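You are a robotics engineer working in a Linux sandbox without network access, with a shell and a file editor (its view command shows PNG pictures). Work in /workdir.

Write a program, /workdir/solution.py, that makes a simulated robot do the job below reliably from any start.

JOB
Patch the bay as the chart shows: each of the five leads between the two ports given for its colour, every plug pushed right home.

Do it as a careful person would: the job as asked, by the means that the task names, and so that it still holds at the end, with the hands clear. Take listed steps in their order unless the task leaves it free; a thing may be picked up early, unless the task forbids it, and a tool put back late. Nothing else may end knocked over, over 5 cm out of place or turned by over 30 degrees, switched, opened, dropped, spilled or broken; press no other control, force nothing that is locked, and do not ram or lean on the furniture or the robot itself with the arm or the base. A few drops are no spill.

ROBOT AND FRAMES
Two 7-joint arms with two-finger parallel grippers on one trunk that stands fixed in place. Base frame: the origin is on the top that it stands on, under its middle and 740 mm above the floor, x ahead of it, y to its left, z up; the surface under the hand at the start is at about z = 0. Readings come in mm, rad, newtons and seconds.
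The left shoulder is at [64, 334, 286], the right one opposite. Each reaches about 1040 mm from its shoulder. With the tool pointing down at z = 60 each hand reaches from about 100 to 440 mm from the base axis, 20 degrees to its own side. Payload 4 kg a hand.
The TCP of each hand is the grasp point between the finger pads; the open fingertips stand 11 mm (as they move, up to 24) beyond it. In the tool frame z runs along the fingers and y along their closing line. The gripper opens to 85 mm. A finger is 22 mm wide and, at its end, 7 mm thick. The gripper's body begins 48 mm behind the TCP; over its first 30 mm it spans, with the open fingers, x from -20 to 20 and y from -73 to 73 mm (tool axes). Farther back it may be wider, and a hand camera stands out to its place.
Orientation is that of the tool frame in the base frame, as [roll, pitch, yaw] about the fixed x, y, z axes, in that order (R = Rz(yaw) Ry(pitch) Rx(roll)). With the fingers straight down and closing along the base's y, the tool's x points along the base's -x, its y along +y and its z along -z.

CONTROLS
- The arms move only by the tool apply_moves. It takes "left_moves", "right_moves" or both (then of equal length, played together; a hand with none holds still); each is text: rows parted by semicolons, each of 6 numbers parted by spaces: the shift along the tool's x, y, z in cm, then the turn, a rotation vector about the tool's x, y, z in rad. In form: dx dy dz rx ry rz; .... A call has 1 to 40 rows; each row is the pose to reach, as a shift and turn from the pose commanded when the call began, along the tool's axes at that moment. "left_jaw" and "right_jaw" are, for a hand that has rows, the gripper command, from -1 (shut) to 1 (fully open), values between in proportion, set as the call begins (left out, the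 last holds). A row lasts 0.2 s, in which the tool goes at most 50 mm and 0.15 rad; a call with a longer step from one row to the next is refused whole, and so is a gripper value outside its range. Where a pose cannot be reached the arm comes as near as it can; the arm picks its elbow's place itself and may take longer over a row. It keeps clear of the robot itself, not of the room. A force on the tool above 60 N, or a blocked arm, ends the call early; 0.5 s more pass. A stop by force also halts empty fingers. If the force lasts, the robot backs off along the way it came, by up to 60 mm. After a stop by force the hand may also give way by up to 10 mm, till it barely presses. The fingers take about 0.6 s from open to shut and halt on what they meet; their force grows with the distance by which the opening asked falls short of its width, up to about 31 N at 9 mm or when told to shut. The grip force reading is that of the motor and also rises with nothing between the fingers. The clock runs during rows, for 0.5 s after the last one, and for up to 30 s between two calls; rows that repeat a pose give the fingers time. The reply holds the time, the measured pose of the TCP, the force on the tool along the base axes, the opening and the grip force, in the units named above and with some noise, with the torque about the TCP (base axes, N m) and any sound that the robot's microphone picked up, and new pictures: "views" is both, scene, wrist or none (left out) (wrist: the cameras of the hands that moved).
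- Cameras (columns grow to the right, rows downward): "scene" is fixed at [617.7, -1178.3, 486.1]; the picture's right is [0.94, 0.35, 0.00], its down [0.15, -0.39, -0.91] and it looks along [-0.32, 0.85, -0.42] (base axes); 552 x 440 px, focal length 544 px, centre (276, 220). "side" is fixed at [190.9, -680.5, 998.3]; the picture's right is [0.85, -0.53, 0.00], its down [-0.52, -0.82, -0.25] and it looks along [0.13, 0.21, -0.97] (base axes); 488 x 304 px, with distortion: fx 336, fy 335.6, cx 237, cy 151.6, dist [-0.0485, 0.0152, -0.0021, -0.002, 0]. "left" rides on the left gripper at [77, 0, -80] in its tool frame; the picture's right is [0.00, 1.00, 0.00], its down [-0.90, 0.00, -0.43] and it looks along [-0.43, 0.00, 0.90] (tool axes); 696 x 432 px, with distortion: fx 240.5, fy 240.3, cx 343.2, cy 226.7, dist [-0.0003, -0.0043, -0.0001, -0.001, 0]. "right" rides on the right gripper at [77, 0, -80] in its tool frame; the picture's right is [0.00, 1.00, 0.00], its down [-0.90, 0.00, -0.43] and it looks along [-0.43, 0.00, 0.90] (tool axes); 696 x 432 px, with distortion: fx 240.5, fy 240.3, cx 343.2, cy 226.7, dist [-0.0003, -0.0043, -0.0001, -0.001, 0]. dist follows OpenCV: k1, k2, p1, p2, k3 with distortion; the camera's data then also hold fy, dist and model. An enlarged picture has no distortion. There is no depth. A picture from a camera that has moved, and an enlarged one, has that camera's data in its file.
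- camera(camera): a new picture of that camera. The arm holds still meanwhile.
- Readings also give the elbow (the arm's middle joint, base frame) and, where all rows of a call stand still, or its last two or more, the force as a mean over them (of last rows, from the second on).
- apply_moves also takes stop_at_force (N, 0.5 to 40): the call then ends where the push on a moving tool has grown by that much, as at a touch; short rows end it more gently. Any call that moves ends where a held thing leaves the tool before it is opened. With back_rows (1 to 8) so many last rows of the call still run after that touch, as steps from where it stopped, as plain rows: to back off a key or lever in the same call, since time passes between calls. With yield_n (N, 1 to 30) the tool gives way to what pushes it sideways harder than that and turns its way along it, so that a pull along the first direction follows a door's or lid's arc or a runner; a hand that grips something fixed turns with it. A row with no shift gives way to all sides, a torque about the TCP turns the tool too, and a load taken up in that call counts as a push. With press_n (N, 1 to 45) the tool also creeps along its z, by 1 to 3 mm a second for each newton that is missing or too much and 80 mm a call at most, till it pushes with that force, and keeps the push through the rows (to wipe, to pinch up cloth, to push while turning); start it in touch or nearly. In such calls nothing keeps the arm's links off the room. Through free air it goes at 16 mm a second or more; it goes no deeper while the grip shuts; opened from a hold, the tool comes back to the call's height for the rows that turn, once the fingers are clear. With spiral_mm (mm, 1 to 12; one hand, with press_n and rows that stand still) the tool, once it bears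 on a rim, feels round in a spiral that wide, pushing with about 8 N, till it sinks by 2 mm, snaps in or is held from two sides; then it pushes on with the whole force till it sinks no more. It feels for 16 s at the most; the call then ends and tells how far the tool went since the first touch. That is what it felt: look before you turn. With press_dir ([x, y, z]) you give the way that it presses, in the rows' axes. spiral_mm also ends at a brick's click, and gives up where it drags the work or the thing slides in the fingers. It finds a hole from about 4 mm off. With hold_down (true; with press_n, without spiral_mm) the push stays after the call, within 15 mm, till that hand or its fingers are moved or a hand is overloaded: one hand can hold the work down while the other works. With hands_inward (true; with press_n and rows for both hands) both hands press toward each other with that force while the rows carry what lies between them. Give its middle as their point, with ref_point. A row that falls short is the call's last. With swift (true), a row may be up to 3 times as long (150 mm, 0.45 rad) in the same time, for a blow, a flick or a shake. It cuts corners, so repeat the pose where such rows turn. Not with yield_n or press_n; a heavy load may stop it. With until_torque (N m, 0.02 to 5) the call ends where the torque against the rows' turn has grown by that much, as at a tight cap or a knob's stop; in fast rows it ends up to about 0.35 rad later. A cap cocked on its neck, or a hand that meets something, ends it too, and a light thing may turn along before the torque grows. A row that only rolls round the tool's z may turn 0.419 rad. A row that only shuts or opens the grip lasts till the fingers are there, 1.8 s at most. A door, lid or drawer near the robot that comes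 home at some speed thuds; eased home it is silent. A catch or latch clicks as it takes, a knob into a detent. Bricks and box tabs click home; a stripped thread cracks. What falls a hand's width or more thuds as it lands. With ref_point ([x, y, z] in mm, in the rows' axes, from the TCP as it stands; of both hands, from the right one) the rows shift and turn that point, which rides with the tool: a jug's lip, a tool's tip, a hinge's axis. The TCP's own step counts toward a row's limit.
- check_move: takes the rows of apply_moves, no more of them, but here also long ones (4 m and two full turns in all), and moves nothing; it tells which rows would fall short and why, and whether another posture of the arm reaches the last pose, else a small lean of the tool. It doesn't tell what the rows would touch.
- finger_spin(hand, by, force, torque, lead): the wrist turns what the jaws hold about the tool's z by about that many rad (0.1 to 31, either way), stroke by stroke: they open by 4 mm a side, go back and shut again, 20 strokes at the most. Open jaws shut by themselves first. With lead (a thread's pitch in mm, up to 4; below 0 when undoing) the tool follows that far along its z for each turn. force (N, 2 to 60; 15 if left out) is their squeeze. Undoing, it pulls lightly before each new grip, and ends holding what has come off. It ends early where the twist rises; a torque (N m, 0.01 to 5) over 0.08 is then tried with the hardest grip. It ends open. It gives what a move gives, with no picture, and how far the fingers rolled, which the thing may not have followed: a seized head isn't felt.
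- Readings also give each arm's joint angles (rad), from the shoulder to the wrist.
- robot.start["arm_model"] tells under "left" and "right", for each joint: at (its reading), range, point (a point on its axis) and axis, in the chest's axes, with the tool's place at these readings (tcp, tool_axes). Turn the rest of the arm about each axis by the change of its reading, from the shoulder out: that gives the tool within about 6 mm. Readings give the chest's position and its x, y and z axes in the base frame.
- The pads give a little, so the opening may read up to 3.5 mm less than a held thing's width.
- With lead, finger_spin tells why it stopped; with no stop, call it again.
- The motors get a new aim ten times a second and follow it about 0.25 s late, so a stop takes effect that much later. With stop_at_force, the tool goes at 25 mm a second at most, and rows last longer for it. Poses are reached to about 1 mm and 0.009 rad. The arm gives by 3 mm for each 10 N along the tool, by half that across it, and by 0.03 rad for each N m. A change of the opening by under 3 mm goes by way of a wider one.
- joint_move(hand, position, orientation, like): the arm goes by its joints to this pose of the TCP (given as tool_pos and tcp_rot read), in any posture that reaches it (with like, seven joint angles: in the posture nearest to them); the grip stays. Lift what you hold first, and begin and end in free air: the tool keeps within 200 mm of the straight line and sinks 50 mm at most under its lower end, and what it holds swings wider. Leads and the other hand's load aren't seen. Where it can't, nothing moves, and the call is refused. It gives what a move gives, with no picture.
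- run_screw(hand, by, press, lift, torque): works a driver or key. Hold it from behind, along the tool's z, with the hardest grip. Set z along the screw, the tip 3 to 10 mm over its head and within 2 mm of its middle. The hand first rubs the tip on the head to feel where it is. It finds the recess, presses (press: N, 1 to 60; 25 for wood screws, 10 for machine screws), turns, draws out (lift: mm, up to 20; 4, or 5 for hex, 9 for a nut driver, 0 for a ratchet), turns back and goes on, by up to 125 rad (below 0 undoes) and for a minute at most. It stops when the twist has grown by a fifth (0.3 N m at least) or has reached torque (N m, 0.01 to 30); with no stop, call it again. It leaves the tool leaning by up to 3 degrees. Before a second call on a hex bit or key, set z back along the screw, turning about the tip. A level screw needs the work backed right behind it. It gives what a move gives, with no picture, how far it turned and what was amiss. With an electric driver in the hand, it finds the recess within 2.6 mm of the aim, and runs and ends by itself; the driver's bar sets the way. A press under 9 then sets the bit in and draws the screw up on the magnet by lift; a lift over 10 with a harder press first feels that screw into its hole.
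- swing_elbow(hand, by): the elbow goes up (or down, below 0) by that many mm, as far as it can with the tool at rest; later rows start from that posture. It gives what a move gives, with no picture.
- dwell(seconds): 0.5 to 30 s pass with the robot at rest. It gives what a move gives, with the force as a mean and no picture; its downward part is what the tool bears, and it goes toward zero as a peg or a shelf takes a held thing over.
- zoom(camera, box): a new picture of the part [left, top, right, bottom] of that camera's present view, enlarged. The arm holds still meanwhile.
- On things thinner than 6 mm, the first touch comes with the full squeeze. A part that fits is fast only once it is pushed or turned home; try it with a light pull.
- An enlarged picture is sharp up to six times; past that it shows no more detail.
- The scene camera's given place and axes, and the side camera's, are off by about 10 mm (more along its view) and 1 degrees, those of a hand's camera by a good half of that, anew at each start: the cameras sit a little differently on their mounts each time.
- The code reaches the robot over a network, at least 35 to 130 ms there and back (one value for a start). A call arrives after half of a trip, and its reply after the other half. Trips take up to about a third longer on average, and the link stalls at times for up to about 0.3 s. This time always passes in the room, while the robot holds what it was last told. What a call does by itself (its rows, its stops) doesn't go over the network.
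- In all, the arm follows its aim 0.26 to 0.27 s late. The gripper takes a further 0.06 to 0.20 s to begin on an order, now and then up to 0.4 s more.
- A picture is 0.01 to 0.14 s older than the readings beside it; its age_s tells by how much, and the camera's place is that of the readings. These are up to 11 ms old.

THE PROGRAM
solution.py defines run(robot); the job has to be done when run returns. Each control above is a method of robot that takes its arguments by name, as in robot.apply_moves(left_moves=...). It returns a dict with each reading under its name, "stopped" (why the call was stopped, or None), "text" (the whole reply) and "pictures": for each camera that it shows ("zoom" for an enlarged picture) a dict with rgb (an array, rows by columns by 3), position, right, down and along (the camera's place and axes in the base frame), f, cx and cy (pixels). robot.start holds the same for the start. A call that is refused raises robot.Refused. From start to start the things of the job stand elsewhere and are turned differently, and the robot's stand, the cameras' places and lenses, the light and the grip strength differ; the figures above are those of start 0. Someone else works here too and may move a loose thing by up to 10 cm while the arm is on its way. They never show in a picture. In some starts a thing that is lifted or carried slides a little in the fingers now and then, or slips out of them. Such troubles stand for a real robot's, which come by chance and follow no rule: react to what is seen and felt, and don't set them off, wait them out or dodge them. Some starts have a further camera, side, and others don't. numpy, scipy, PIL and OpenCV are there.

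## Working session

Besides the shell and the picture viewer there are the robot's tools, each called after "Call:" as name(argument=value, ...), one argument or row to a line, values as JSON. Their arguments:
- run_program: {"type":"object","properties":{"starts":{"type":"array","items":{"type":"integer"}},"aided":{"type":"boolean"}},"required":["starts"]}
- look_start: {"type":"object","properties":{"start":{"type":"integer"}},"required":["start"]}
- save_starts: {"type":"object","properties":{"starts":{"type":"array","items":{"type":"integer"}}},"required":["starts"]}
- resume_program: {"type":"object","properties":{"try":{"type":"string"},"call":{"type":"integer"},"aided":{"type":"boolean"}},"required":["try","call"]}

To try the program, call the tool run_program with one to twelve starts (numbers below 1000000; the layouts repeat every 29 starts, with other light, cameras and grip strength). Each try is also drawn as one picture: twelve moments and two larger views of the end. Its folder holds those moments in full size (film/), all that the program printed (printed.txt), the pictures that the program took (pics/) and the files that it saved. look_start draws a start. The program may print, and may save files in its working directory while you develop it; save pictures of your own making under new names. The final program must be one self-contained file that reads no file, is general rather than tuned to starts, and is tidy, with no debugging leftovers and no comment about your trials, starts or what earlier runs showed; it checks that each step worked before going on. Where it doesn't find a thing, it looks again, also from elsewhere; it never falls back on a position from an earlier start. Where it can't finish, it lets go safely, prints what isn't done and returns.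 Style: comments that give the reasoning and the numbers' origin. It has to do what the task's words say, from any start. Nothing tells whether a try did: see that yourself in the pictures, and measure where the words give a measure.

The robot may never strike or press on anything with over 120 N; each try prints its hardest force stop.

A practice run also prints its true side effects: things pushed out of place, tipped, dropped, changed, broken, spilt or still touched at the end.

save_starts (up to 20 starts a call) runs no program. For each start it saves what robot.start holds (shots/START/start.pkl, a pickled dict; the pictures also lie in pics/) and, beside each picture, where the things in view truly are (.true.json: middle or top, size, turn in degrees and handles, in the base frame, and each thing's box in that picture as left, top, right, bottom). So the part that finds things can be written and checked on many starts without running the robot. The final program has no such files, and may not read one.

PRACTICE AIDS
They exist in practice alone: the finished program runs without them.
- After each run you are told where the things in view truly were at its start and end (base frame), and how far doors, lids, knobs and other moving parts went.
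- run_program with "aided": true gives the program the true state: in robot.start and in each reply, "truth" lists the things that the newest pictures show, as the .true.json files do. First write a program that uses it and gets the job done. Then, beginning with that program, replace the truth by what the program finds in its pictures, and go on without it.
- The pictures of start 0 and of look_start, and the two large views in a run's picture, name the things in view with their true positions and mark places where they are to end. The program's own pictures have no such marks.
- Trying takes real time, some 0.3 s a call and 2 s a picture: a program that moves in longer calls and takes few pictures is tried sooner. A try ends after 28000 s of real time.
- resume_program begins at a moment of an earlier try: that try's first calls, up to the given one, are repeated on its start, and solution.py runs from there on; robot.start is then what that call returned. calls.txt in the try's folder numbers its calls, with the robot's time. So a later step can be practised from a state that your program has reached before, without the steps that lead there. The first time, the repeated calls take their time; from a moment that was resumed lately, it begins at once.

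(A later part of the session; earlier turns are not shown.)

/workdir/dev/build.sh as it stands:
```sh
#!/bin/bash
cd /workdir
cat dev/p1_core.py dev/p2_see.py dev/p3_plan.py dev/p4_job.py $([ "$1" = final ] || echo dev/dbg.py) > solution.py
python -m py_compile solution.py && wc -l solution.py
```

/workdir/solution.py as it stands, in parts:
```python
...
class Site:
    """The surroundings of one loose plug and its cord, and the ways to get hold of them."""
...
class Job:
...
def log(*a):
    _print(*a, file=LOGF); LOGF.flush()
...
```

```bash
cd /workdir; cat dev/p4_job.py
```

```text
# --------------------------------------------------------------------- job

# N; a port resists with 3 N at first and with 8 to 12 N over the last 10 mm. The bay slides from 15 to 20 N.
START_PUSH, HOME_PUSHES, LAST_PUSH, PULL = 8.0, (14.0, 17.0), 12.0, 20.0
MOST_PUSHES = 6  # fresh grips on one plug; more would only shove the bay along
CARRY_Z = 75.0  # a carried plug's axis: the fingertips then pass 20 mm over the plugs in the ports
# From a TCP this high a lead hangs clear of the table, with its far pin 65 mm behind the hand and 400 mm below.
HANG_Z, HANG_BACK, HANG_LENGTH = 450.0, 65.0, 400.0
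STAND_OFF = 11.0  # from the pin's tip to the port while aiming: the whole nut still shows past the pin
VIEWPOINTS = ((-40, -30, 270), (0, -20, 360), (-170, -10, 270), (140, -30, 270))  # the hand hides little of the bay
ROUNDS = 80  # ten plugs take about 15 steps; the rest is for setbacks


class Job:
    def __init__(self, robot):
        self.arm, self.spare = Arm(robot, "right"), Arm(robot, "left")
        self.bay = self.neutral = self.chart = None
        self.filled = {}  # port: the colour of the plug that is in it
        self.home = set()  # the ports whose plugs snapped or were seen to be home
        self.pushes = collections.Counter()  # port: how often its plug has been gripped afresh and pushed
        self.bay_in_doubt = self.checked = False
        self.held = None  # the plug in the hand: its colour, and its shoulder and axis in the tool frame
        self.setbacks = collections.Counter()  # colour: steps since one of its plugs last went in
        self.failed, self.laid = [], []  # where grips went wrong and where leads were laid since a plug last went in

    # ---- getting to know the place

    def look_from(self, x, y, z, tilt, gap):
        """A picture with the TCP at these bay coordinates."""
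        self.arm.hover(*eased(self.bay.point(x, y, z), grip_axes(self.bay.inward, tilt)), gap=gap, look=True)
        return self.arm.view

    def look_down_on(self, point):
        """A picture with the camera right above a point and the open fingers out of its way.
        At this tilt the camera is 50 mm behind the TCP and 220 mm high."""
        ahead = self.bay.inward
        ahead = turn(UP * max(0.1 - angle_between(point - SHOULDER, ahead), 0)) @ ahead  # spares the last joint
        self.arm.hover(*eased(np.r_[point[:2], SAFE_Z] + ahead * 50, grip_axes(ahead, -0.3)), gap=85, look=True)
        return self.arm.view

    def find_bay(self):
        """Find the bay from high up, and then again from right before it until two looks agree."""
        arm, last = self.arm, None
        elsewhere = itertools.cycle((-0.2, 0.3, -0.7))  # bearings from the shoulder
        for _ in range(8):
            found = find_bay(arm.view, arm.shown(arm.view, 8)) if arm.view else None
            if found and last and found.moved_from(last) < 25:
                self.bay = found
                return
            if found and 200 < apart(found.origin, SHOULDER) < 700:  # or its ports would be out of reach
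                last = found
                arm.hover(*eased(found.point(0, -60, 300), grip_axes(found.inward)), gap=22, look=True)
            else:
                ahead = heading(next(elsewhere))
                arm.hover(SHOULDER * [1, 1, 0] + ahead * 340 + UP * 360, grip_axes(turn(UP * 0.4) @ ahead), gap=22, look=True)
        raise Trouble("the bay was not found")

    def calibrate(self):
        """Find the camera's error on its mount, together with the bay's exact pose,
        from the ports as seen with the hand turned about all three axes."""
        arm = self.arm
        sightings = number_ports(self.look_from(0, -60, 160, 0.2, 85), self.bay)
        if len(sightings) < 7:
            raise Trouble("too few of the ports showed")
        bay, arm.mount, _ = fit_bay(sightings, self.bay, np.zeros(6), True)
        sightings = sight_ports(arm.view, bay, 4)
        for x, y, z, tilt, roll, yaw in ((110, -60, 85, 0.4, 0, 0.5), (110, -60, 85, 0.1, -0.2, -0.5), (-80, -55, 90, 0.05, 0.35, 0)):
            arm.go([(bay.point(x, y, z), turn(UP * yaw) @ grip_axes(bay.inward, tilt, roll))], guard=TOUCH, look=True, hold=2)
            sightings += sight_ports(arm.view, bay, 12)
            bay, arm.mount, miss = fit_bay(sightings, bay, arm.mount, True)
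        if len(sightings) < 16 or miss > 0.5:
            raise Trouble("the looks at the ports did not agree")
        self.bay = bay

    def sight_bay(self):
        """Renew the bay's exact pose from the nuts of the empty ports."""
        self.bay_in_doubt = False
        for x in (0, 60, -60):
            sightings = sight_ports(self.look_from(x, -60, 160, 0.2, 85), self.bay, 12)
            if len(sightings) >= 2:
                self.bay = fit_bay(sightings, self.bay, self.arm.mount, False)[0]
                return

    def read_chart(self):
        """The chart stands behind the bay, with its drawing about 200 mm back and 130 mm up."""
        for x, y, times in ((0, -20, 1.7), (40, 20, 1.4), (-40, -60, 1.7), (0, 0, 1.1)):
            self.look_from(x, y, 290, 0.6, 85)
            middle = self.bay.point(0, 200, 130)
            view = self.arm.zoom(middle, times)
            chart = read_chart(view, self.neutral, view.project(middle + self.bay.along) - view.project(middle))
            if chart:
                return chart
        raise Trouble("the chart could not be read")

    def get_ready(self):
        spare = self.spare  # the left hand starts over the right one's working space
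        lifted = np.r_[spare.place[:2], max(spare.place[2], 420)]
        spare.follow([(lifted, spare.axes), (np.array([380.0, 260.0, lifted[2]]), spare.axes)])
        self.find_bay()
        self.neutral = find_neutral(self.arm.view, self.bay)
        chart = self.read_chart()
        self.calibrate()
        self.chart = chart
        for colour, (first, second) in chart.items():
            print(f"chart: {COLOURS[colour]} between ports {first + 1} and {second + 1}")

    def open_ports(self, colour):
        return [port for port in self.chart[colour] if port not in self.filled]

    def map(self, view, around=None):
        """The plan of the table in a picture just taken, and the loose plugs of each unfinished lead."""
        hidden = self.arm.shown(view, 2) | view.outline(self.bay.corners())
        for port, colour in self.filled.items():
            hidden |= Plug(colour, self.bay.port(port), self.bay.inward).shown(view, 2)
        plan = Plan(view, self.bay, self.neutral, hidden, around)
        plugs = {colour: find_plugs(plan, colour, len(self.open_ports(colour))) for colour in self.chart if self.open_ports(colour)}
        plan.plugs = [plug for lead in plugs.values() for plug in lead]
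        plan.strung = np.isin(plan.labels, list(self.filled.values()))  # the cords that hang from the bay
        return plan, plugs

    def survey(self, x, y, z):
        """Look over the whole table, after making sure that the bay is still where it was."""
        view = self.look_from(x, y, z, -0.25, PLUG_GAP)
        seen = fit_outline(view, darkness(view, self.arm.shown(view, 3)), [self.bay])
        if not seen or seen.moved_from(self.bay) > 7:  # the outline is good to about 3 mm
            print("the bay is not where it was")
            self.find_bay()
            self.sight_bay()
            view = self.look_from(x, y, z, -0.25, PLUG_GAP)
        return self.map(view)

    # ---- choosing and taking a plug

    def choose(self):
        """The plan, the next lead's colour and its loose plugs from left to right."""
        first = sum(self.setbacks.values()) // 2  # from elsewhere after setbacks
        for k in range(first, first + len(VIEWPOINTS)):
            plan, plugs = self.survey(*VIEWPOINTS[k % len(VIEWPOINTS)])
            # Finish a lead once begun, but let one that keeps giving trouble wait.
            colour = min(lead_order(self.bay, self.chart, plugs),
                         key=lambda colour: (self.setbacks[colour] // 10, len(self.open_ports(colour))))
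            if len(plugs[colour]) == len(self.open_ports(colour)):
                break
        return plan, colour, sorted(plugs[colour], key=self.x_of)

    def x_of(self, plug):
        return self.bay.local(plug.at(BARREL + TAIL))[0]

    def examine(self, plug, around):
        """Look closely at a plug and what lies round it. Returns None if no plug shows there."""
        plan, plugs = self.map(self.look_down_on(plug.at(30)), around)
        near = [other for other in plugs[plug.colour] if apart(other.at(17), plug.at(17)) < 25]
        if not near:
            return None
        found = min(near, key=lambda other: apart(other.at(17), plug.at(17)))
        found = fit_plug(self.arm.zoom(found.at(17), 3), self.neutral, [found], (5, 5, 1.5, 0.2, 0.03))
        return Site(plan, self.filled, found, self.failed)

    def first_in_reach(self, grips):
        for grip in grips[:6]:
            above = eased(np.r_[grip.pose[0][:2], SAFE_Z], grip.pose[1])
            if self.arm.reaches([above, grip.pose, *grip.draw]):
                return grip
        return None

    def close_on(self, grip):
        """Come down on a grip from above and shut the fingers."""
        arm, (place, axes) = self.arm, grip.pose
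        arm.hover(np.r_[place[:2], SAFE_Z], axes, gap=grip.gap, hold=2)
        # The stop above the plug takes out what the way down missed.
        if arm.follow([(place + UP * 18, axes)], guard=TOUCH - 1):
            arm.follow([(place - UP * 1.5, axes)], guard=TOUCH - 1)
        if arm.place[2] > place[2] + 2 or apart(arm.place, place) > 4:
            self.failed.append(grip.point)
            raise Trouble("the fingers came down on something")
        arm.follow([(np.r_[place[:2], arm.place[2] + 0.6], axes)], gap=0, hold=4)

    def lead_through(self, grip, route):
        """Take what the hand has gripped along a route. If it does not get through, bring it back."""
        arm = self.arm
        if arm.follow(route, guard=TOUCH) and arm.is_at(*route[-1]):
            return
        if arm.gap < 1.5:
            raise Trouble("the lead slipped out of the fingers")
        route = [grip.pose, *route]
        on_way = np.argmin([np.linalg.norm(arm.place - a) + np.linalg.norm(arm.place - b) - np.linalg.norm(b - a)
                            for (a, _), (b, _) in zip(route, route[1:])])
        arm.follow([*route[on_way:0:-1], (grip.pose[0] + UP * 5, grip.pose[1])], guard=TOUCH + 2)
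        self.failed.append(grip.point)
        raise Trouble("the lead could not be taken all the way")

    def shift(self, plugs, around):
        """Lift one of these plugs out by its cord and lay it down in the open."""
        colour = COLOURS[plugs[0].colour]
        options = [(grip, plug) for plug in plugs for grip in Site(around, self.filled, plug, self.failed).shifts(self.laid)[:1]]
        if not options:
            self.failed.clear()
            raise Trouble(f"there is no way to get hold of a {colour} plug")
        rough, plug = min(options, key=lambda option: option[0].cost)
        plan, _ = self.map(self.look_down_on(rough.point), around)
        grip = self.first_in_reach(Site(plan, self.filled, plug, self.failed).shifts(self.laid, rough.point))
        if not grip:
            self.failed += [rough.point + self.bay.axes @ (x, y, 0) for x in (-6, 0, 6) for y in (-6, 0, 6)]
            raise Trouble(f"there is no room for the fingers on that part of the {colour} lead")
        print(f"moving a {colour} plug into the open")
        self.close_on(grip)
        if self.arm.gap < 1.5:
            self.failed.append(grip.point)
            raise Trouble("the fingers closed on nothing")
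        self.lead_through(grip, grip.draw)
        self.let_go()
        self.failed, self.laid = [], [*self.laid, grip.draw[-1][0]]

    def held_plug(self):
        colour, shoulder, ahead = self.held
        return Plug(colour, self.arm.place + self.arm.axes @ shoulder, self.arm.axes @ ahead)

    def see_held(self, view, guess):
        """Renew where the plug sits in the hand; it may have slid or tipped between the pads."""
        arm = self.arm
        guesses = []
        for pitch, slid in itertools.product((0, 0.25, -0.25), (0, 6, -6, 12, -12)):
            ahead = turn(guess.side * pitch) @ guess.ahead
            guesses.append(Plug(guess.colour, guess.at(BARREL / 2 + slid) + ahead * BARREL / 2, ahead))
        plug = fit_plug(view, self.neutral, guesses, (3, 0.7, 2.5, 0.02, 0.06))
        # Held by less than the last third of its barrel, a plug tips over at a touch.
        if not arm.has_barrel() or plug.score < 0.35 or (plug.at(BARREL) - arm.place) @ arm.axes[:, 0] < 0:
            raise Trouble(f"the hand does not hold the {COLOURS[guess.colour]} plug by its barrel")
        self.held = (plug.colour, arm.axes.T @ (plug.shoulder - arm.place), arm.axes.T @ plug.ahead)

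    def pick_up(self, plug, grip):
        arm = self.arm
        self.close_on(grip)
        ahead = unit(np.cross(arm.axes[:, 1], UP))
        plug = Plug(plug.colour, grip.point + ahead * apart(plug.shoulder, grip.point), ahead)
        try:
            self.see_held(arm.zoom(plug.at(np.array([-PIN, BARREL + TAIL])), 4), plug)
        except Trouble:
            self.failed.append(grip.point)
            raise

    # ---- plugging in

    def pose_at_port(self, port, depth):
        """The pose that has the held plug in line with a port and its pin's tip `depth` inside."""
        _, shoulder, ahead = self.held
        for roll in np.arange(0, 0.6, 0.05):  # a plug is round, so the wrist may lean aside, away from the shoulder
            axes = turn(self.bay.inward * roll) @ np.c_[self.bay.inward, self.bay.along, -UP] @ axes_of_plug(ahead).T
            outermost = self.bay.port(port) - self.bay.inward * (PIN + STAND_OFF) - axes @ shoulder
            if wrist_distance(outermost, axes) > WRIST_NEAREST + 3:
                break
        return outermost + self.bay.inward * (STAND_OFF + depth), axes

    def carry(self, grip, port, landing=None):
        """Draw the held plug free and take it before its port. With a landing place for
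        the far plug, the whole lead is lifted on the way and laid down from there."""
        bay = self.bay
        goal, axes = self.pose_at_port(port, -STAND_OFF)
        drawn, turned = grip.draw[-1]
        lifted = np.r_[drawn[:2], max(CARRY_Z + 17, drawn[2])]
        if landing is None:  # the pin swings 57 mm round the fingers, so the hand only turns when that far from the front
            stops = [(lifted - bay.inward * max(bay.local(lifted)[1] + 70, 0), turned)]
        else:  # so high up, the wrist only bends far enough for an upright hand
            stops = [(np.r_[lifted[:2], HANG_Z], grip_axes(level(-turned[:, 0])))]
            stops += [(landing + bay.inward * HANG_BACK + UP * z, grip_axes(bay.inward)) for z in (HANG_Z, HANG_LENGTH)]
        stops = [(lifted, turned), *stops, (goal + UP * (CARRY_Z - PORT_Z), axes)]
        route = [*grip.draw, eased(lifted, turned)]
        for (start, before), (end, after) in zip(stops, stops[1:]):
            for share in np.linspace(0, 1, int(np.linalg.norm(end - start) / 60) + 3)[1:]:
                route.append(eased(start + (end - start) * share, turn(rotvec(after @ before.T) * share) @ before))
        self.lead_through(grip, [*route, (goal, axes)])

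    def aim(self, port):
        """See both the plug in the hand and the port's nut in one picture, and line them up."""
        arm, bay = self.arm, self.bay
        view = arm.zoom([self.held_plug().at(BARREL + TAIL + 5), bay.port(port) + UP * 22], 3.5)
        self.see_held(view, self.held_plug())
        if deepest(*self.held[1:]) < 12:
            raise Trouble("the plug has slid too far in the fingers")
        nuts = [nut for nut in find_nuts(view, bay, 9, (port,)) if np.hypot(nut[0] - PORT_X[port], nut[1] - PORT_Z) < 9]
        if nuts:
            x, z, _ = max(nuts, key=lambda nut: nut[2])
            ray = bay.point(x, 0, z) - view.place
            shift = view.place + ray * (PORT_Z - view.place[2]) / ray[2] - bay.port(port)
            self.bay = Bay(*(bay.numbers + np.r_[shift[:2], 0]))
            self.bay_in_doubt |= np.linalg.norm(shift) > 2.5  # one nut does not tell how it has turned
        place, axes = self.pose_at_port(port, -3)
        for _ in range(3):
            free = arm.follow([(place, axes)], guard=TOUCH, hold=1)
            miss = np.linalg.norm(np.cross(arm.place - place, bay.inward))
            if miss < 1.2 or not free:
                break
        if miss > 4:  # further than the push can feel its way
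            raise Trouble(f"the plug could not be lined up with port {port + 1}")

    def depth(self, port):
        return (self.held_plug().shoulder - self.bay.port(port)) @ self.bay.inward + PIN

    def push_home(self, port):
        """Push the held plug on until it snaps, and let go."""
        arm = self.arm
        for force in HOME_PUSHES:
            if not arm.snapped:
                arm.press(self.bay.inward, force)
                self.bay_in_doubt |= not arm.snapped
            if self.depth(port) > PIN + 4:  # then it is the bay or the grip that gives way
                break
        if arm.snapped:  # the press ends at the snap, which comes up to 3 mm before the shoulder meets the nut
            arm.press(self.bay.inward, LAST_PUSH)
            self.home.add(port)
        self.let_go()

    def plug_in(self, port):
        arm = self.arm
        for _ in range(3):
            self.aim(port)
            arm.press(self.bay.inward, START_PUSH)
            if 3 < self.depth(port) < PIN / 2:  # a second push starts without the strain of the first
                arm.press(self.bay.inward, START_PUSH)
            if self.depth(port) > 12:  # up to 10 mm can be the give of the arm and the pads
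                break
            arm.go([self.pose_at_port(port, -STAND_OFF)], guard=HOME_PUSHES[0])
        else:
            self.bay_in_doubt = True
            raise Trouble(f"the plug did not go into port {port + 1}")
        self.filled[port], self.pushes[port] = self.held[0], 0
        if not arm.snapped:
            # A plug that is held a little askew jams. With the squeeze eased for a moment, it lines up with the port.
            arm.set_gap(arm.gap - 1)
            arm.set_gap(0)
            if not arm.has_barrel() or deepest(*self.held[1:]) < PIN + 1.5:  # the hand would meet the bay
                return self.let_go()  # the next step grips it afresh further back
        self.push_home(port)

    def put_down(self):
        """Lay a plug that is still in the hand on the table, clear of the bay, and let go."""
        arm = self.arm
        if self.held and arm.gap > 1.5 and arm.place[2] > PORT_Z:
            out = arm.place - self.bay.inward * max(self.bay.local(arm.place)[1] + 125, 0)
            arm.follow([eased(out, arm.axes), eased(np.r_[out[:2], fingertip(arm.gap) + 4], arm.axes)], guard=TOUCH)
        self.let_go()

    def let_go(self):
        """Open just enough to be free, since other plugs stand close by, and draw the fingers up."""
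        arm = self.arm
        self.held = None
        if arm.gap < 17:
            arm.set_gap(max(arm.gap + 7, CORD_GAP))
        arm.rise([(arm.place - arm.axes[:, 2] * 22, arm.axes)])

    def landing(self, plan, plug, port, far):
        """Where to set down the far plug of a lead that is about to get its first port, or None if it can stay.
        Dragged along or pushed by the springy cord, it would run under finished leads or take loose ones along."""
        other_port = sum(self.chart[plug.colour]) - port
        if other_port in self.filled:
            return None
        place, cost = far_landing(plan, plug.colour, port, other_port)
        if far is None or apart(far.shoulder, self.bay.port(port)) > 320 or plug.ahead @ self.bay.inward < 0:
            return place
        in_the_way = min(self.x_of(plug), PORT_X[port]) < self.x_of(far) < max(self.x_of(plug), PORT_X[port])
        near_leads = plan.read(distances(plan.strung), far.at(np.array([-PIN, 0, BARREL]))).min() < 60
        return place if in_the_way or near_leads and cost < 10 else None

    def next_plug(self):
        plan, colour, plugs = self.choose()
        ports = self.open_ports(colour)
        self.setbacks[colour] += 1  # taken back if all goes well
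        if len(ports) == 1 and (not plugs or self.setbacks[colour] % 4 == 0):
            return self.lay_afresh(sum(self.chart[colour]) - ports[0], plan)
        if not plugs:
            self.setbacks[colour] += 4
            raise Trouble(f"no {COLOURS[colour]} plug was found")
        # The left plug goes to the left port, or the cord would get a loop. The longer trip
        # comes first: it opens the lead and leaves the other plug well away from the bay.
        sites = []
        for plug, port in sorted(zip(plugs, ports), key=lambda pair: -abs(self.x_of(pair[0]) - PORT_X[pair[1]])):
            sites.append(self.examine(plug, plan))
            grip = sites[-1] and self.first_in_reach(sites[-1].pick_ups(port))
            if grip:
                landing = self.landing(plan, plug, port, next((other for other in plugs if other is not plug), None))
                self.pick_up(sites[-1].plug, grip)
                self.carry(grip, port, landing)
                self.plug_in(port)
                print(f"{COLOURS[colour]} plug put into port {port + 1}")
                self.setbacks[colour], self.failed, self.laid = 0, [], []
                return
        if len(ports) == 1 and not (sites[0] and sites[0].plug.score > 0.25):  # a bend of the cord can look like a plug
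            raise Trouble(f"the loose {COLOURS[colour]} plug does not show clearly")
        self.shift(plugs, plan)

    def lay_afresh(self, port, plan):
        """Bring out a loose plug that is hidden or hemmed in, by lifting its lead by the end that is already in a port."""
        arm, colour = self.arm, self.filled[port]
        print(f"laying the {COLOURS[colour]} lead out afresh")
        landing, _ = far_landing(plan, colour, port, sum(self.chart[colour]) - port)
        self.grip_in_port(port)
        self.home.discard(port)
        self.bay_in_doubt = True
        arm.follow([eased(arm.place - self.bay.inward * out, arm.axes) for out in (12, 24, PIN + STAND_OFF)], guard=PULL)
        if self.depth(port) > 0:
            raise Trouble(f"the plug does not come out of port {port + 1}")
        del self.filled[port]
        pose = (arm.place, arm.axes)
        self.carry(Grip(0, arm.place, pose, PLUG_GAP, [pose]), port, landing)
        self.plug_in(port)

    # ---- making sure

    def inspect(self, ports):
        """The plugs that are seen from above in these neighbouring ports."""
        middle = self.bay.point(np.mean(PORT_X[ports]), -50, PORT_Z)
        self.look_down_on(middle)
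        view = self.arm.zoom(middle + self.bay.inward * 25, 2.2)
        plugs = {}
        for port in ports:
            guesses = [Plug(self.filled[port], self.bay.port(port) - self.bay.inward * out, self.bay.inward)
                       for out in (0, 5, 10, 15, 20)]
            plugs[port] = fit_plug(view, self.neutral, guesses, (5, 1.5, 0.7, 0.05, 0.02))
        return plugs

    def grip_in_port(self, port):
        """Take hold of the plug in a port, wherever it is seen to stand."""
        arm = self.arm
        plug = self.inspect([port])[port]
        if plug.score < 0.35:
            self.survey(*VIEWPOINTS[0])  # it may be the bay that is not in its place
            plug = self.inspect([port])[port]
        if plug.score < 0.35:
            del self.filled[port]
            self.home.discard(port)
            raise Trouble(f"the plug is not in port {port + 1}")
        for roll in np.arange(0, 0.6, 0.05):
            axes = grip_axes(self.bay.inward, 0.08, roll)
            place = plug.at(28) - axes[:, 2] * 16
            if wrist_distance(place, axes) > WRIST_NEAREST:
                break
        above = place - axes[:, 2] * (SAFE_Z - place[2]) / -axes[2, 2]
        arm.hover(above, axes, gap=PLUG_GAP, hold=2)
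        arm.go([(place - axes[:, 2] * 18, axes)], guard=TOUCH - 1)
        arm.go([(place, axes)], guard=TOUCH - 1)
        arm.set_gap(0)
        if not arm.has_barrel():
            raise Trouble(f"the fingers missed the plug in port {port + 1}")
        self.held = (plug.colour, arm.axes.T @ (plug.shoulder - arm.place), arm.axes.T @ self.bay.inward)

    def make_sure(self, port):
        """Push again on a plug that did not snap. If it still doesn't, it may be home already: look."""
        self.pushes[port] += 1
        self.grip_in_port(port)
        self.push_home(port)
        if port not in self.home:
            self.sight_bay()
            if self.is_home(port, self.inspect([port])[port]):
                self.home.add(port)

    def is_home(self, port, plug):
        """The picture tells the gap between shoulder and nut to about 1 mm. A small one that outlasts pushes is its error."""
        gap = (self.bay.port(port) - plug.shoulder) @ self.bay.inward
        return plug.score >= 0.35 and gap < min(1.3 + 0.4 * self.pushes[port], 2.5)

    def to_push(self):
        return [port for port in sorted(self.filled) if port not in self.home and self.pushes[port] < MOST_PUSHES]

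    def check_all(self):
        self.sight_bay()
        for group in np.array_split(sorted(self.filled), 3):
            for port, plug in self.inspect(list(group)).items():
                if not self.is_home(port, plug):
                    self.home.discard(port)
        self.checked = not self.to_push()

    def step(self):
        if self.bay and self.arm.is_twisted():  # high up and clear of the chart, as the hand may swing meanwhile
            self.arm.hover(*eased(self.bay.point(0, -60, 300), grip_axes(self.bay.inward)))
            with contextlib.suppress(self.arm.robot.Refused):
                self.arm.untwist()
        if self.chart is None:
            self.get_ready()
        elif self.bay_in_doubt:
            self.sight_bay()
        elif self.to_push():
            self.make_sure(self.to_push()[0])
        elif any(self.open_ports(colour) for colour in self.chart):
            self.next_plug()
        else:
            self.check_all()

    def report(self):
        if self.chart is None:
            print("not done: nothing was plugged in")
            return
        left = [(colour, port) for colour, ports in self.chart.items() for port in ports if port not in self.home]
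        for colour, port in left:
            print(f"not done: the {COLOURS[colour]} plug is not home in port {port + 1}")
        if not left:
            print("done: all ten plugs are home" if self.checked else "not done: the last look over the plugs")


def run(robot):
    job = Job(robot)
    for _ in range(ROUNDS):
        try:
            job.step()
        except (Trouble, robot.Refused) as trouble:
            print(trouble)
            job.put_down()
        if job.checked:
            break
    job.put_down()
    job.arm.follow([eased(np.r_[job.arm.place[:2], max(job.arm.place[2], 220)], job.arm.axes)])
    job.report()
```

```bash
cd /workdir; cat dev/p2_see.py; cat dev/dbg.py; cat dev/exp8.py
```

```text
# ----------------------------------------------------------------- colours

COLOURS = ("red", "yellow", "green", "blue", "purple")
# Each colour as (log R/G, log B/G), counted from midway between the table top
# and neutral grey, so that the lamp's colour and strength drop out.
HUES = np.array([[1.17, -0.03], [0.10, -1.29], [-0.86, -0.57], [-0.68, 0.77], [0.39, 0.88]], np.float32)
TABLE_TO_MIDWAY = np.array([-0.06, 0.165], np.float32)
COLOURED = 0.42  # share of the full colour from which a pixel counts; greys and tables stay under 0.3


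def chroma(rgb):
    logs = np.log(cv2.GaussianBlur(rgb.astype(np.float32), (0, 0), 0.6) + 7)  # the offset quiets the grain in the dark
    return logs[..., [0, 2]] - logs[..., 1:2]


def find_neutral(view, bay):
    """The colour midway between grey and the table top, which fills most of the space before the bay."""
    rgb, inside = view.sample(grid(bay.origin, bay.along, bay.inward, np.arange(-200, 200, 4), np.arange(-200, -20, 4)))
    return np.median(chroma(rgb)[inside], 0) + TABLE_TO_MIDWAY


def colour_shares(rgb, neutral):
    """For each pixel and lead colour, how much of that colour it shows (0 to about 1)."""
    offset = chroma(rgb) - neutral
    along = offset @ (HUES / np.linalg.norm(HUES, axis=1, keepdims=True)).T
    shares = along / np.linalg.norm(HUES, axis=1)
    return np.where(along >= along.max(-1, keepdims=True), shares, 0).astype(np.float32)


def colour_labels(shares):
    return np.where(shares.max(-1) > COLOURED, shares.argmax(-1), -1)


def disc(radius):
    return cv2.getStructuringElement(cv2.MORPH_ELLIPSE, (2 * radius + 1,) * 2)


# ------------------------------------------------------------------- chart

def read_chart(view, neutral, rightwards):
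    """The two ports of each colour, from the chart's drawing of the bay, where
    each plug is a coloured dot on the row of ports. Returns None if unclear."""
    labels = colour_labels(colour_shares(view.rgb, neutral))
    dots = []
    for colour in range(len(COLOURS)):
        # A dot is a thick spot: it is the widest place of the line that ends in it.
        width = cv2.GaussianBlur(cv2.distanceTransform((labels == colour).astype(np.uint8), cv2.DIST_L2, 5), (0, 0), 1)
        peaks = (width == cv2.dilate(width, disc(12))) & (width > 4.5)
        for blob in cv2.connectedComponentsWithStats(cv2.dilate(peaks.astype(np.uint8), disc(6)))[3][1:]:
            dots.append((*blob, colour))
    dots = np.array(dots).reshape(-1, 3)
    for a, b in itertools.combinations(dots[:, :2], 2):
        length = np.linalg.norm(b - a)
        along = (b - a) * np.sign((b - a) @ rightwards) / max(length, 1)
        row = dots[np.abs((dots[:, :2] - a) @ [along[1], -along[0]]) < 0.012 * length]
        if sorted(row[:, 2]) != sorted(2 * list(range(len(COLOURS)))):
            continue
        row = row[np.argsort(row[:, :2] @ along)]
        places = row[:, :2] @ along / length
        # The drawing is spaced as the bay is, with its wider gap after port 6; a parabola allows for perspective.
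        fits = sorted((np.polyfit(PORT_X[list(ports)], places, 2, full=True)[1][0], ports)
                      for ports in itertools.combinations(range(len(PORT_X)), len(row)))
        if fits[0][0] < 0.25 * fits[1][0]:
            return {colour: [port for port, dot in zip(fits[0][1], row) if dot[2] == colour]
                    for colour in range(len(COLOURS))}
    return None


# ------------------------------------------------------------------- plugs

# A lead's sizes, measured in calibrated pictures. Places along a plug count backwards
# from its shoulder, the barrel's front, which meets the nut when the plug is home.
PIN, BARREL, TAIL, CORD = 30.0, 34.0, 10.0, 370.0
PIN_RADIUS, BARREL_RADIUS = 3.2, 7.0


class Plug:
    def __init__(self, colour, shoulder, ahead, score=0.0):
        self.colour, self.shoulder, self.ahead, self.score = colour, shoulder, ahead, score
        self.side = unit(np.cross(ahead, UP))
        self.top = np.cross(self.side, ahead)

    def at(self, back):
        return self.shoulder - np.multiply.outer(back, self.ahead)

    def rings(self, *sections):
        """Points round the axis, for sections given as (place along it, radius)."""
        angles = np.linspace(0, 2 * np.pi, 36, endpoint=False)
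        circle = np.outer(np.cos(angles), self.side) + np.outer(np.sin(angles), self.top)
        return np.concatenate([self.at(back) + radius * circle for back, radius in sections])

    def shown(self, view, slack):
        radius = BARREL_RADIUS + slack
        return view.outline(self.rings((-slack, radius), (BARREL + slack, radius), (BARREL + TAIL, 3 + slack)))


class Plan:
    """A picture laid flat at the height of a lying plug's axis: a map in bay
    coordinates with 1 mm to a pixel. A close look only counts near its middle,
    where raised cords still show in their true places; `around` fills in the rest."""
    CORNER, SIZE = np.array([-450, -380]), (850, 500)

    def __init__(self, view, bay, neutral, hidden, around=None):
        self.bay, self.around = bay, around
        self.points = grid(bay.origin + BARREL_RADIUS * UP, bay.along, bay.inward,
                           self.CORNER[0] + np.arange(self.SIZE[0]), self.CORNER[1] + np.arange(self.SIZE[1]))
        self.rgb, self.known = view.sample(self.points)
        self.known &= view.sample(self.points, hidden.astype(np.uint8))[0] == 0
        self.light = np.log(self.rgb.max(2).astype(np.float32) + 7)
        if around is not None:
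            self.known &= apart(self.points, view.place) < 130
            self.rgb[~self.known] = around.rgb[~self.known]
            self.light[~self.known] = around.light[~self.known]
            self.known |= around.known
        self.shares = colour_shares(self.rgb, neutral) * self.known[..., None]
        self.labels = colour_labels(self.shares)
        wood = np.linalg.norm(chroma(self.rgb) - neutral + TABLE_TO_MIDWAY, axis=2) < 0.22
        self.off_table = cv2.morphologyEx((~wood & (self.labels < 0)).astype(np.uint8), cv2.MORPH_OPEN, disc(9)) > 0

    def pixels(self, points):
        return np.round(self.bay.local(points)[..., :2] - self.CORNER).astype(np.int32)

    def read(self, image, points):
        col, row = np.moveaxis(self.pixels(points), -1, 0)
        return image[np.clip(row, 0, image.shape[0] - 1), np.clip(col, 0, image.shape[1] - 1)]

    def stroke(self, points, radius):
        """The pixels within `radius` of the line through the points."""
        mask = np.zeros(self.known.shape, np.uint8)
        return cv2.polylines(mask, [self.pixels(points)], False, 1, int(2 * radius)) > 0

    def presence(self, colour):
        """1 where the colour shows, 0 where it does not, and a half where it could be hidden."""
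        present = np.clip((self.shares[..., colour] - COLOURED) * 4 + 0.5, 0, 1)
        present[~self.known | ((self.labels >= 0) & (self.labels != colour))] = 0.5
        return present


def spots(backs, sides):
    return np.array(list(itertools.product(backs, sides)), float)


# Spots of a lying plug's picture, as (back from the shoulder, sideways), with the weight of its colour there.
PLUG_PATTERN = [(spots(np.linspace(2, 32, 11), (-2, 2)), 0.35),
                (spots((36, 38, 40, 42), (-1.5, 0, 1.5)), 0.25),
                (spots((46, 49, 52), (0,)), 0.1),
                (spots((-4, -7, -10), (-4, -1.5, 0, 1.5, 4)), -0.35),
                (spots(np.linspace(2, 32, 6), (-10.5, 10.5)), -0.3),
                (spots((39, 42), (-7, 7)), -0.15)]
FLANKS = [spots(np.linspace(2, 32, 11), (side,)) for side in (-4.7, 4.7)]  # a cord cannot cover both at once
PIN_SPOTS = spots(np.linspace(-27, -8, 6), (-1, 1))
BESIDE_PIN = spots(np.linspace(-27, -8, 6), (-9, 9))


def find_plugs(plan, colour, count):
    """Up to `count` plugs of a colour that lie on the table, the clearest first.
    A free plug scores about 1.5, one under other cords about 1."""
    present = plan.presence(colour)
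    thick = cv2.blur((plan.labels == colour).astype(np.float32), (11, 11)) > 0.58  # a cord fills at most half
    middles = plan.points[thick]
    middles = middles[::len(middles) // 1500 + 1]
    if not len(middles) or not count:
        return []
    angles = np.radians(np.arange(0, 360, 6))
    scores = np.zeros((len(middles), len(angles)))
    for k, angle in enumerate(angles):
        def read(image, where):
            offsets = np.outer(BARREL / 2 - where[:, 0], heading(angle)) + np.outer(where[:, 1], heading(angle - np.pi / 2))
            return plan.read(image, middles[:, None] + offsets)
        scores[:, k] = sum(weight * read(present, where).mean(1) for where, weight in PLUG_PATTERN)
        scores[:, k] += 0.65 * np.minimum(*(read(present, flank) for flank in FLANKS)).mean(1)
        darker_pin = read(plan.light, BESIDE_PIN).mean(1) - read(plan.light, PIN_SPOTS).mean(1)
        scores[:, k] += 0.15 * np.clip(darker_pin / 0.3, -1, 1)
    plugs = []
    while len(plugs) < count and scores.max() > 0.8:
        i, k = np.unravel_index(scores.argmax(), scores.shape)
        ahead = heading(angles[k])
        plugs.append(Plug(colour, middles[i] + ahead * BARREL / 2, ahead, scores[i, k]))
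        offsets = middles - middles[i]
        scores[(np.abs(offsets @ ahead + 20) < 44) & (np.abs(offsets @ plugs[-1].side) < 11)] = 0  # barrel and tail
    return plugs


STRIDE = 4


def trace_cord(plan, colour, start, way, length):
    """Points STRIDE apart along the smoothest line of a colour that leaves `start`
    this way, for as far as it shows. The likeliest 150 lines are followed at a time."""
    present = cv2.GaussianBlur(plan.presence(colour), (0, 0), 1.0)
    bends = np.linspace(-0.45, 0.45, 9)  # the tightest bend of a cord has a radius of about 10 mm
    lines, angles, scores = start[None, None], np.arctan2(way[1:2], way[:1]), np.zeros(1)
    best = (0, lines[0])
    for _ in range(int(length / STRIDE)):
        parents = np.repeat(np.arange(len(lines)), len(bends))
        angles = (angles[:, None] + bends).ravel()
        ends = lines[parents, -1] + STRIDE * heading(angles)
        seen = plan.read(present, ends)
        seen[(apart(lines[parents, :-6], ends[:, None]) < 5).any(1)] = 0.3  # a line gains nothing by doubling back
        scores = (scores[:, None] - 1.5 * bends ** 2).ravel() + seen - 0.53
        order = np.argsort(-scores)
        cells = np.round(np.c_[ends[:, :2] / 1.5, angles / 0.15]) @ [1e7, 1e3, 1]
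        keep = order[np.sort(np.unique(cells[order], return_index=True)[1])[:150]]
        lines, angles, scores = np.concatenate([lines[parents[keep]], ends[keep, None]], 1), angles[keep], scores[keep]
        if scores[0] > best[0]:
            best = (scores[0], lines[0])
    return best[1]


def trace_lead(plan, plug):
    """Points STRIDE apart along a lead, from a plug's shoulder back. The cord is followed
    in the survey, which has no seams, and then drawn onto its place in a close look."""
    way = -level(plug.ahead)
    path = plug.shoulder + np.outer(np.arange(0, BARREL + TAIL, STRIDE), way)
    path = np.r_[path, trace_cord(plan.around or plan, plug.colour, path[-1] + way * STRIDE, way, CORD / 2)]
    if plan.around:
        ridge = cv2.GaussianBlur((plan.labels == plug.colour).astype(np.float32), (0, 0), 2.5)
        shifts = np.arange(-12, 12.1, 0.5)
        lines = path[:, None] + np.cross(np.gradient(path, axis=0) / STRIDE, UP)[:, None] * shifts[:, None]
        path = lines[np.arange(len(path)), np.argmax(plan.read(ridge, lines) - 0.0015 * shifts ** 2, 1)]
    return path


def outline_edges(view, shares, foreign, plug, reach):
    """Where the barrel ends in the picture, searched up to `reach` across its expected
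    outline. Returns the outline's points in the plug's own axes, their outward normals
    in the picture, the edge pixels found and the pixels to a mm."""
    points = plug.rings((0, BARREL_RADIUS - 0.5), (0.8, BARREL_RADIUS), (BARREL - 0.8, BARREL_RADIUS),
                        (BARREL, BARREL_RADIUS - 0.5))
    pixels = view.project(points)
    corners = cv2.convexHull(pixels.astype(np.float32), returnPoints=False)[:, 0]
    per_mm = view.focal[0] / ((plug.at(BARREL / 2) - view.place) @ view.axes[:, 2])
    rim, normals = [], []
    for a, b in zip(corners, np.roll(corners, -1)):
        edge = pixels[b] - pixels[a]
        length = np.linalg.norm(edge) / per_mm
        if length < 0.3:
            continue
        normal = unit(np.array([edge[1], -edge[0]]))
        normal *= np.sign(normal @ (pixels[a] - pixels.mean(0)))
        count = int(np.ceil(length / 1.5))
        rim += [points[a] + (points[b] - points[a]) * (k + 0.5) / count for k in range(count)]
        normals += [normal] * count
    rim, normals = np.array(rim), np.array(normals)
    steps = np.arange(-reach - 1.5, reach + 1.5, 0.1)
    lines = (view.project(rim)[:, None] + normals[:, None] * steps[:, None] * per_mm).astype(np.float32)
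    own, spoilt, rgb = (cv2.remap(image, lines[..., 0], lines[..., 1], cv2.INTER_LINEAR)
                        for image in (shares, foreign, view.rgb.astype(np.float32)))

    def fall(profile, value, near):
        """Where a profile falls through the value, nearest to an index."""
        falls = np.flatnonzero((profile[:-1] >= value) & (profile[1:] < value))
        if not len(falls):
            return np.nan
        i = falls[np.argmin(np.abs(falls - near))]
        return i + (profile[i] - value) / (profile[i] - profile[i + 1])

    keep, found = [], []
    for k, profile in enumerate(own):
        end = fall(profile, 0.5 * (np.percentile(profile, 90) + max(np.percentile(profile, 10), 0.1)), len(steps) / 2)
        if profile.max() < COLOURED + 0.1 or profile[-5:].mean() > COLOURED or not 10 <= end < len(steps) - 11:
            continue
        # The colour's end leans towards the darker side; halfway from the inner to the outer pixel value does not.
        inner, outer = rgb[k, int(end) - 10], rgb[k, int(end) + 10]
        end = fall((rgb[k] - (inner + outer) / 2) @ (inner - outer), 0, end)
        edge = lines[k, 0] + end * (lines[k, 1] - lines[k, 0])
        if view.holds(edge, 3) and spoilt[k, max(int(end) - 10, 0):int(end) + 12].max() < 0.3:
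            keep.append(k)
            found.append(edge)
    rim = (rim[keep] - plug.shoulder) @ np.c_[plug.ahead, plug.side, plug.top]
    return rim, normals[keep], np.array(found).reshape(-1, 2), per_mm


def fit_outline_of_plug(view, shares, foreign, guess, freedom):
    def moved(change):  # turns are about the barrel's middle
        ahead = turn(guess.top * change[3] + guess.side * change[4]) @ guess.ahead
        middle = guess.at(BARREL / 2) + np.c_[guess.ahead, guess.side, guess.top] @ change[:3]
        return Plug(guess.colour, middle + ahead * BARREL / 2, ahead)

    def misses(trial):
        plug = moved(trial)
        points = plug.shoulder + rim @ np.array([plug.ahead, plug.side, plug.top])
        off = np.sum((found - view.project(points)) * normals, 1) / per_mm
        off -= (normals @ across) ** 2 * np.interp(-rim[:, 0], (0, BARREL), trial[5:])
        return np.r_[off / np.sqrt(1 + np.abs(off) / (0.15 * reach)), trial / np.r_[freedom, 0.5, 0.5] * 0.5]

    across = unit(view.project(guess.at(BARREL / 2) + guess.side) - view.project(guess.at(BARREL / 2)))
    # The last two numbers: how much too wide the barrel looks at either end, as its flanks lie in shade.
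    change = np.zeros(7)
    for reach in (3.5, 2.0, 1.2):
        rim, normals, found, per_mm = outline_edges(view, shares, foreign, moved(change), reach)
        if len(rim) < 15:
            return Plug(guess.colour, guess.shoulder, guess.ahead)
        change = least_squares(misses, change, x_scale=[1, 1, 1, 0.03, 0.03, 1, 1]).x
    plug = moved(change)
    agree = np.abs(misses(change)[:len(rim)]) < 0.3
    # A whole outline has about 75 points. Only those round the barrel's ends fix it lengthwise.
    at_ends = np.sum(agree & (np.abs(rim[:, 0] + BARREL / 2) > BARREL / 2 - 1))
    plug.score = agree.sum() / 75 * min(0.5 + at_ends / 16, 1)
    return plug


def fit_plug(view, neutral, guesses, freedom):
    """Fit a barrel's outline to the picture, from one guess after the other until
    it fits well. `freedom` tells how far a guess may be off: ahead, sideways, up,
    turn and pitch. The plug's score is the share of its outline that agrees."""
    shares = colour_shares(view.rgb, neutral)
    labels = colour_labels(shares)
    colour = guesses[0].colour
    own, foreign = np.ascontiguousarray(shares[..., colour]), ((labels >= 0) & (labels != colour)).astype(np.float32)
    best = None
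    for guess in guesses:
        plug = fit_outline_of_plug(view, own, foreign, guess, freedom)
        if best is None or plug.score > best.score + 0.08:  # the likelier guesses come first
            best = plug
        if best.score > 0.72:
            break
    return best


# ---- development hooks (not part of the final file)
import pickle, sys, time, traceback
np.set_printoptions(suppress=True, linewidth=200, precision=1)
DBG = dict(job=None, n=0, k=0, said=[])
LOGF = open('log.txt', 'w')
_print = print
def log(*a):
    _print(*a, file=LOGF); LOGF.flush()
def print(*a):
    log('>>', *a); DBG.setdefault('said', []).append(' '.join(str(x) for x in a))
def loc(p):
    j = DBG['job']
    return j.bay.local(p) if j and j.bay else p
def pl(p):
    b = DBG['job'].bay
    return f"{COLOURS[p.colour]} {b.local(p.shoulder)} hd {np.degrees(angle_between(b.inward, p.ahead)):.0f} pitch {p.ahead[2]:.2f} sc {p.score:.2f}"
_take = Arm.take
def take(self, reply):
    _take(self, reply)
    j = DBG['job']
    if j and j.bay and self.side == 'right':
        who = [f.name for f in traceback.extract_stack() if f.name not in ('follow', 'go', 'take', 'run', 'step', '<module>', 'wrap') and 'solution' in f.filename][-2:]
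        h = re.search(r'heard:.*', reply['text'])
        log(f"   {reply['clock']:.0f}s {'/'.join(who)} at {loc(self.place)} F {self.force @ j.bay.axes} gap {self.gap:.1f} j7 {reply['right_joint angles'][6]:.2f} el {np.cross(level(self.place - WRIST_TO_TCP * self.axes[:, 2] - SHOULDER), self.elbow - SHOULDER)[2]:.0f} q2 {self.joints[1]:.1f}",
            re.sub(r'stopped in |\(right hand\)|; the commanded pose.*|the force on the tool changed by as much as was ', '', self.stopped or '')[:130], h.group(0) if h else '')
Arm.take = take
def dump(tag, **kw):
    DBG['k'] += 1
    j = DBG['job']
    kw.update(call=DBG['n'], bay=j.bay.numbers, neutral=j.neutral, filled=dict(j.filled), place=j.arm.place, axes=j.arm.axes, gap=j.arm.gap, mount=j.arm.mount)
    for key, v in list(kw.items()):
        if isinstance(v, View):
            d = dict(v.__dict__); d['rgb'] = cv2.imencode('.png', d['rgb'])[1]; kw[key] = d
        if isinstance(v, Plug): kw[key] = (v.colour, v.shoulder, v.ahead, v.score)
    pickle.dump(kw, open(f"d{DBG['k']:03d}_{tag}.pkl", 'wb'))
    return DBG['k']
def after(cls, name, fn):
    old = getattr(cls, name)
    def wrap(self, *a, **k):
        r = old(self, *a, **k); fn(self, r, *a, **k); return r
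    setattr(cls, name, wrap)
def _map(self, r, view, around=None):
    k = dump('look' if around is not None else 'survey', view=view)
    log('MAP', k, 'look' if around is not None else 'survey', '; '.join(pl(p) for l in r[1].values() for p in l) if around is None else '')
    im = r[0].rgb[..., ::-1].copy(); im[~r[0].known] //= 2
    for l in r[1].values():
        for p in l: cv2.polylines(im, [r[0].pixels(p.at(np.array([-30, 0])))], False, (255, 255, 255), 1)
    DBG['im'] = im
    if around is None: cv2.imwrite(f's{k:03d}.jpg', im[::-1])
after(Job, 'map', _map)
after(Job, 'examine', lambda s, r, *a: log('EXAMINE', r and pl(r.plug), 'path', r and len(r.path) * 4))
after(Job, 'choose', lambda s, r: log('CHOOSE', COLOURS[r[1]], [pl(p) for p in r[2]], s.setbacks[r[1]]))
_far = far_landing
def far_landing(*a):
    r = _far(*a); log('FAR', loc(r[0]).round(), 'cost %.1f' % r[1]); return r
after(Job, 'landing', lambda s, r, *a: r is not None and log('LIFT'))
after(Arm, 'untwist', lambda s, r: log('UNTWIST', s.joints.round(2).tolist()))
after(Job, 'calibrate', lambda s, r: log('CAL', s.bay.numbers * [1, 1, 57.3], s.arm.mount * [1, 1, 1, 1000, 1000, 1000]))
after(Job, 'inspect', lambda s, r, ports: [log('INSPECT', port + 1, pl(p), 'dx %.1f' % (loc(p.shoulder)[0] - PORT_X[port])) for port, p in r.items()])
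def _reach(self, r, poses):
    if not r: log('   out of reach', loc(poses[1][0]), 'wind %.2f' % winding(*poses[1]), 'wrist %.0f' % wrist_distance(*poses[1]))
after(Arm, 'reaches', _reach)
def _first(self, g, grips):
    if g is None: return log('GRIP none')
    im = DBG['im']; P = lambda p: np.round(self.bay.local(np.array(p))[..., :2] - Plan.CORNER).astype(np.int32)
    ax = g.pose[1]; a = level(-ax[:, 0]); s = np.cross(a, UP)
    cv2.polylines(im, [P([g.point + a * i * 11 + s * k * (g.gap / 2 + 7) for i, k in ((1, 1), (1, -1), (-1, -1), (-1, 1))])], True, (0, 0, 0), 1)
    cv2.polylines(im, [P([g.pose[0]] + [p for p, _ in g.draw])], False, (255, 255, 0), 1)
    cv2.imwrite(f"s{DBG['k']:03d}.jpg", im[::-1])
    log('GRIP', loc(g.point), 'hd %.0f tilt %.2f roll %.2f gap' % (np.degrees(angle_between(self.bay.inward, a)), ax[:, 2] @ a, -ax[:, 2] @ s), g.gap, 'cost %.1f draw' % g.cost, [loc(p).round().tolist() for p, _ in g.draw])
after(Job, 'first_in_reach', _first)
_see = Job.see_held
def see_held(self, view, guess):
    k = dump('held', view=view, guess=guess)
    _see(self, view, guess)
    log('HELD', k, self.held[1], 'pitch %.3f yaw %.3f' % (-self.held[2][2], self.held[2][1]), 'sc %.2f' % DBG['fit'].score, 'tip', loc(self.held_plug().at(-30)))
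Job.see_held = see_held
_fit = fit_plug
def fit_plug(*a):
    DBG['fit'] = _fit(*a); return DBG['fit']
_aim = Job.aim
def aim(self, port):
    b = self.bay; _aim(self, port); log('AIM bay shift', b.local(self.bay.origin), 'nuts', DBG.get('nuts'))
Job.aim = aim
_nuts = find_nuts
def find_nuts(*a):
    r = _nuts(*a); DBG['nuts'] = (r * [1, 1, 100]).round().tolist(); return r
def _press(self, r, way, force):
    j = DBG['job']; t = loc(j.held_plug().at(-30)); port = int(np.argmin(abs(PORT_X - t[0])))
    log('PRESSED', port + 1, force, 'tip', t - [PORT_X[port], 0, PORT_Z], 'room %.0f' % deepest(*j.held[1:]), 'SNAP' if self.snapped else '-')
after(Arm, 'press', _press)
after(Job, 'sight_bay', lambda s, r: log('SIGHT', s.bay.numbers * [1, 1, 57.3]))
_init = Job.__init__
def init(self, robot):
    _init(self, robot); DBG['job'] = self
Job.__init__ = init
_run = run
class Counted:
    def __init__(self, robot): self.r = robot
    def __getattr__(self, name):
        v = getattr(self.r, name)
        if name in ('start', 'Refused'): return v
        def call(**k):
            DBG['n'] += 1; return v(**k)
        return call
def run(robot):
    try:
        _run(Counted(robot))
    except Exception:
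        log(traceback.format_exc()); DBG.setdefault('said', []).append('CRASH ' + traceback.format_exc()[-300:])
    said = [s for s in DBG['said'] if not s.startswith('chart') and 'put into' not in s]
    _print(' | '.join(said)[-700:].replace(' into the open', '').replace('there is ', '').replace('the ', ''))

# stress test: the hand lets go of its load at a random point of some carries
_through = Job.lead_through
RNG = {}
def lead_through(self, grip, route):
    rng = RNG.setdefault('r', np.random.default_rng(int(abs(self.bay.numbers[0]) * 100)))
    if len(route) > 4 and rng.random() < 0.25 and RNG.get('n', 0) < 3:
        RNG['n'] = RNG.get('n', 0) + 1
        k = rng.integers(2, len(route))
        self.arm.follow(route[:k], guard=TOUCH)
        self.arm.set_gap(24); self.arm.follow([(self.arm.place, self.arm.axes)], hold=3); self.arm.set_gap(0)
        log('SLIP at', loc(self.arm.place), 'gap', self.arm.gap)
        if self.arm.gap < 1.5:
            raise Trouble("TEST slip z%.0f" % self.arm.place[2])
        route = route[k:]
    return _through(self, grip, route)
Job.lead_through = lead_through
```

```bash
cd /workdir; cat > dev/exp9.py <<'EOF'

# stress test: some direct pick-ups are withheld, so that leads get shifted more often
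RNG = {}
_pick_ups = Site.pick_ups
def pick_ups(self, port):
    return [] if RNG.get('skip') else _pick_ups(self, port)
Site.pick_ups = pick_ups
_next = Job.next_plug
def next_plug(self):
    rng = RNG.setdefault('r', np.random.default_rng(int(abs(self.bay.numbers[0]) * 100)))
    RNG['skip'] = bool(not RNG.get('skip') and RNG.get('n', 0) < 5 and rng.random() < 0.5)
    RNG['n'] = RNG.get('n', 0) + RNG['skip']
    if RNG['skip']: log('FORCED')
    return _next(self)
Job.next_plug = next_plug
EOF
dev/build.sh; cat dev/exp9.py >> solution.py; python -m py_compile solution.py; cat dev/sh.py; cat dev/t27.py; cat dev/lib.py
```

```text
1661 solution.py
import sys,cv2,numpy as np
ims=[cv2.imread('/workdir/runs/%s.jpg'%a)[40:, 60:790] for a in sys.argv[1:]]
for im,a in zip(ims,sys.argv[1:]): cv2.putText(im,a,(5,15),0,0.5,(255,255,255),1)
if len(ims)%2: ims.append(ims[0]*0)
cv2.imwrite('/workdir/pics/a.png',np.vstack([np.hstack(ims[i:i+2]) for i in range(0,len(ims),2)]))
import sys; sys.path.insert(0,'/workdir/dev')
from lib import *
d=pickle.load(open(glob.glob('/workdir/runs/'+sys.argv[1]+'*.pkl')[0],'rb')); j=fakejob(d)
plan,plugs=j.map(mk(d['view']))
for lead in plugs.values():
    for p in lead:
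        t=time.time(); G=Site(plan,j.filled,p,[]).shifts([]); print(COLOURS[p.colour], j.bay.local(p.shoulder), time.time()-t)
        for g in G[:8]:
            ax=g.pose[1]; a=level(-ax[:,0]); s=np.cross(a,UP)
            print('  ',j.bay.local(g.point).round(),'hd %.0f tilt %.2f roll %.2f cost %.1f'%(np.degrees(angle_between(j.bay.inward,a)),ax[:,2]@a,-ax[:,2]@s,g.cost),[j.bay.local(p).round().tolist() for p,_ in g.draw])
import pickle,json,glob,time,sys,os
exec(''.join(open(f'/workdir/dev/{n}.py').read() for n in ('p1_core','p2_see','p3_plan','p4_job')))
np.set_printoptions(suppress=True,linewidth=200,precision=2)
def mk(d):
    v=View.__new__(View); v.__dict__.update(d)
    if v.rgb.ndim<3: v.rgb=cv2.imdecode(v.rgb,1)
    return v
def sheet(ims,cols,name):
    ims=list(ims)
    while len(ims)%cols: ims.append(ims[0]*0)
    cv2.imwrite('/workdir/pics/'+name,np.vstack([np.hstack(ims[r:r+cols]) for r in range(0,len(ims),cols)]))
def load_pic(path,mount=np.zeros(6)):
    p=json.load(open(path[:-4]+'.json')); p['rgb']=cv2.imread(path)[...,::-1]
    return View(p,mount)
def fake(place,axes,gap):
    a=Arm.__new__(Arm); a.place,a.axes,a.gap=place,axes,gap; return a
CHART={0: [0, 7], 1: [1, 6], 2: [2, 9], 3: [3, 8], 4: [5, 10]}
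def fakejob(d):
    j=Job.__new__(Job); j.arm=fake(d['place'],d['axes'],d['gap']); j.bay=Bay(*d['bay']); j.neutral=d['neutral']; j.filled=d['filled']; j.chart=CHART; j.failed=[]
    return j
```

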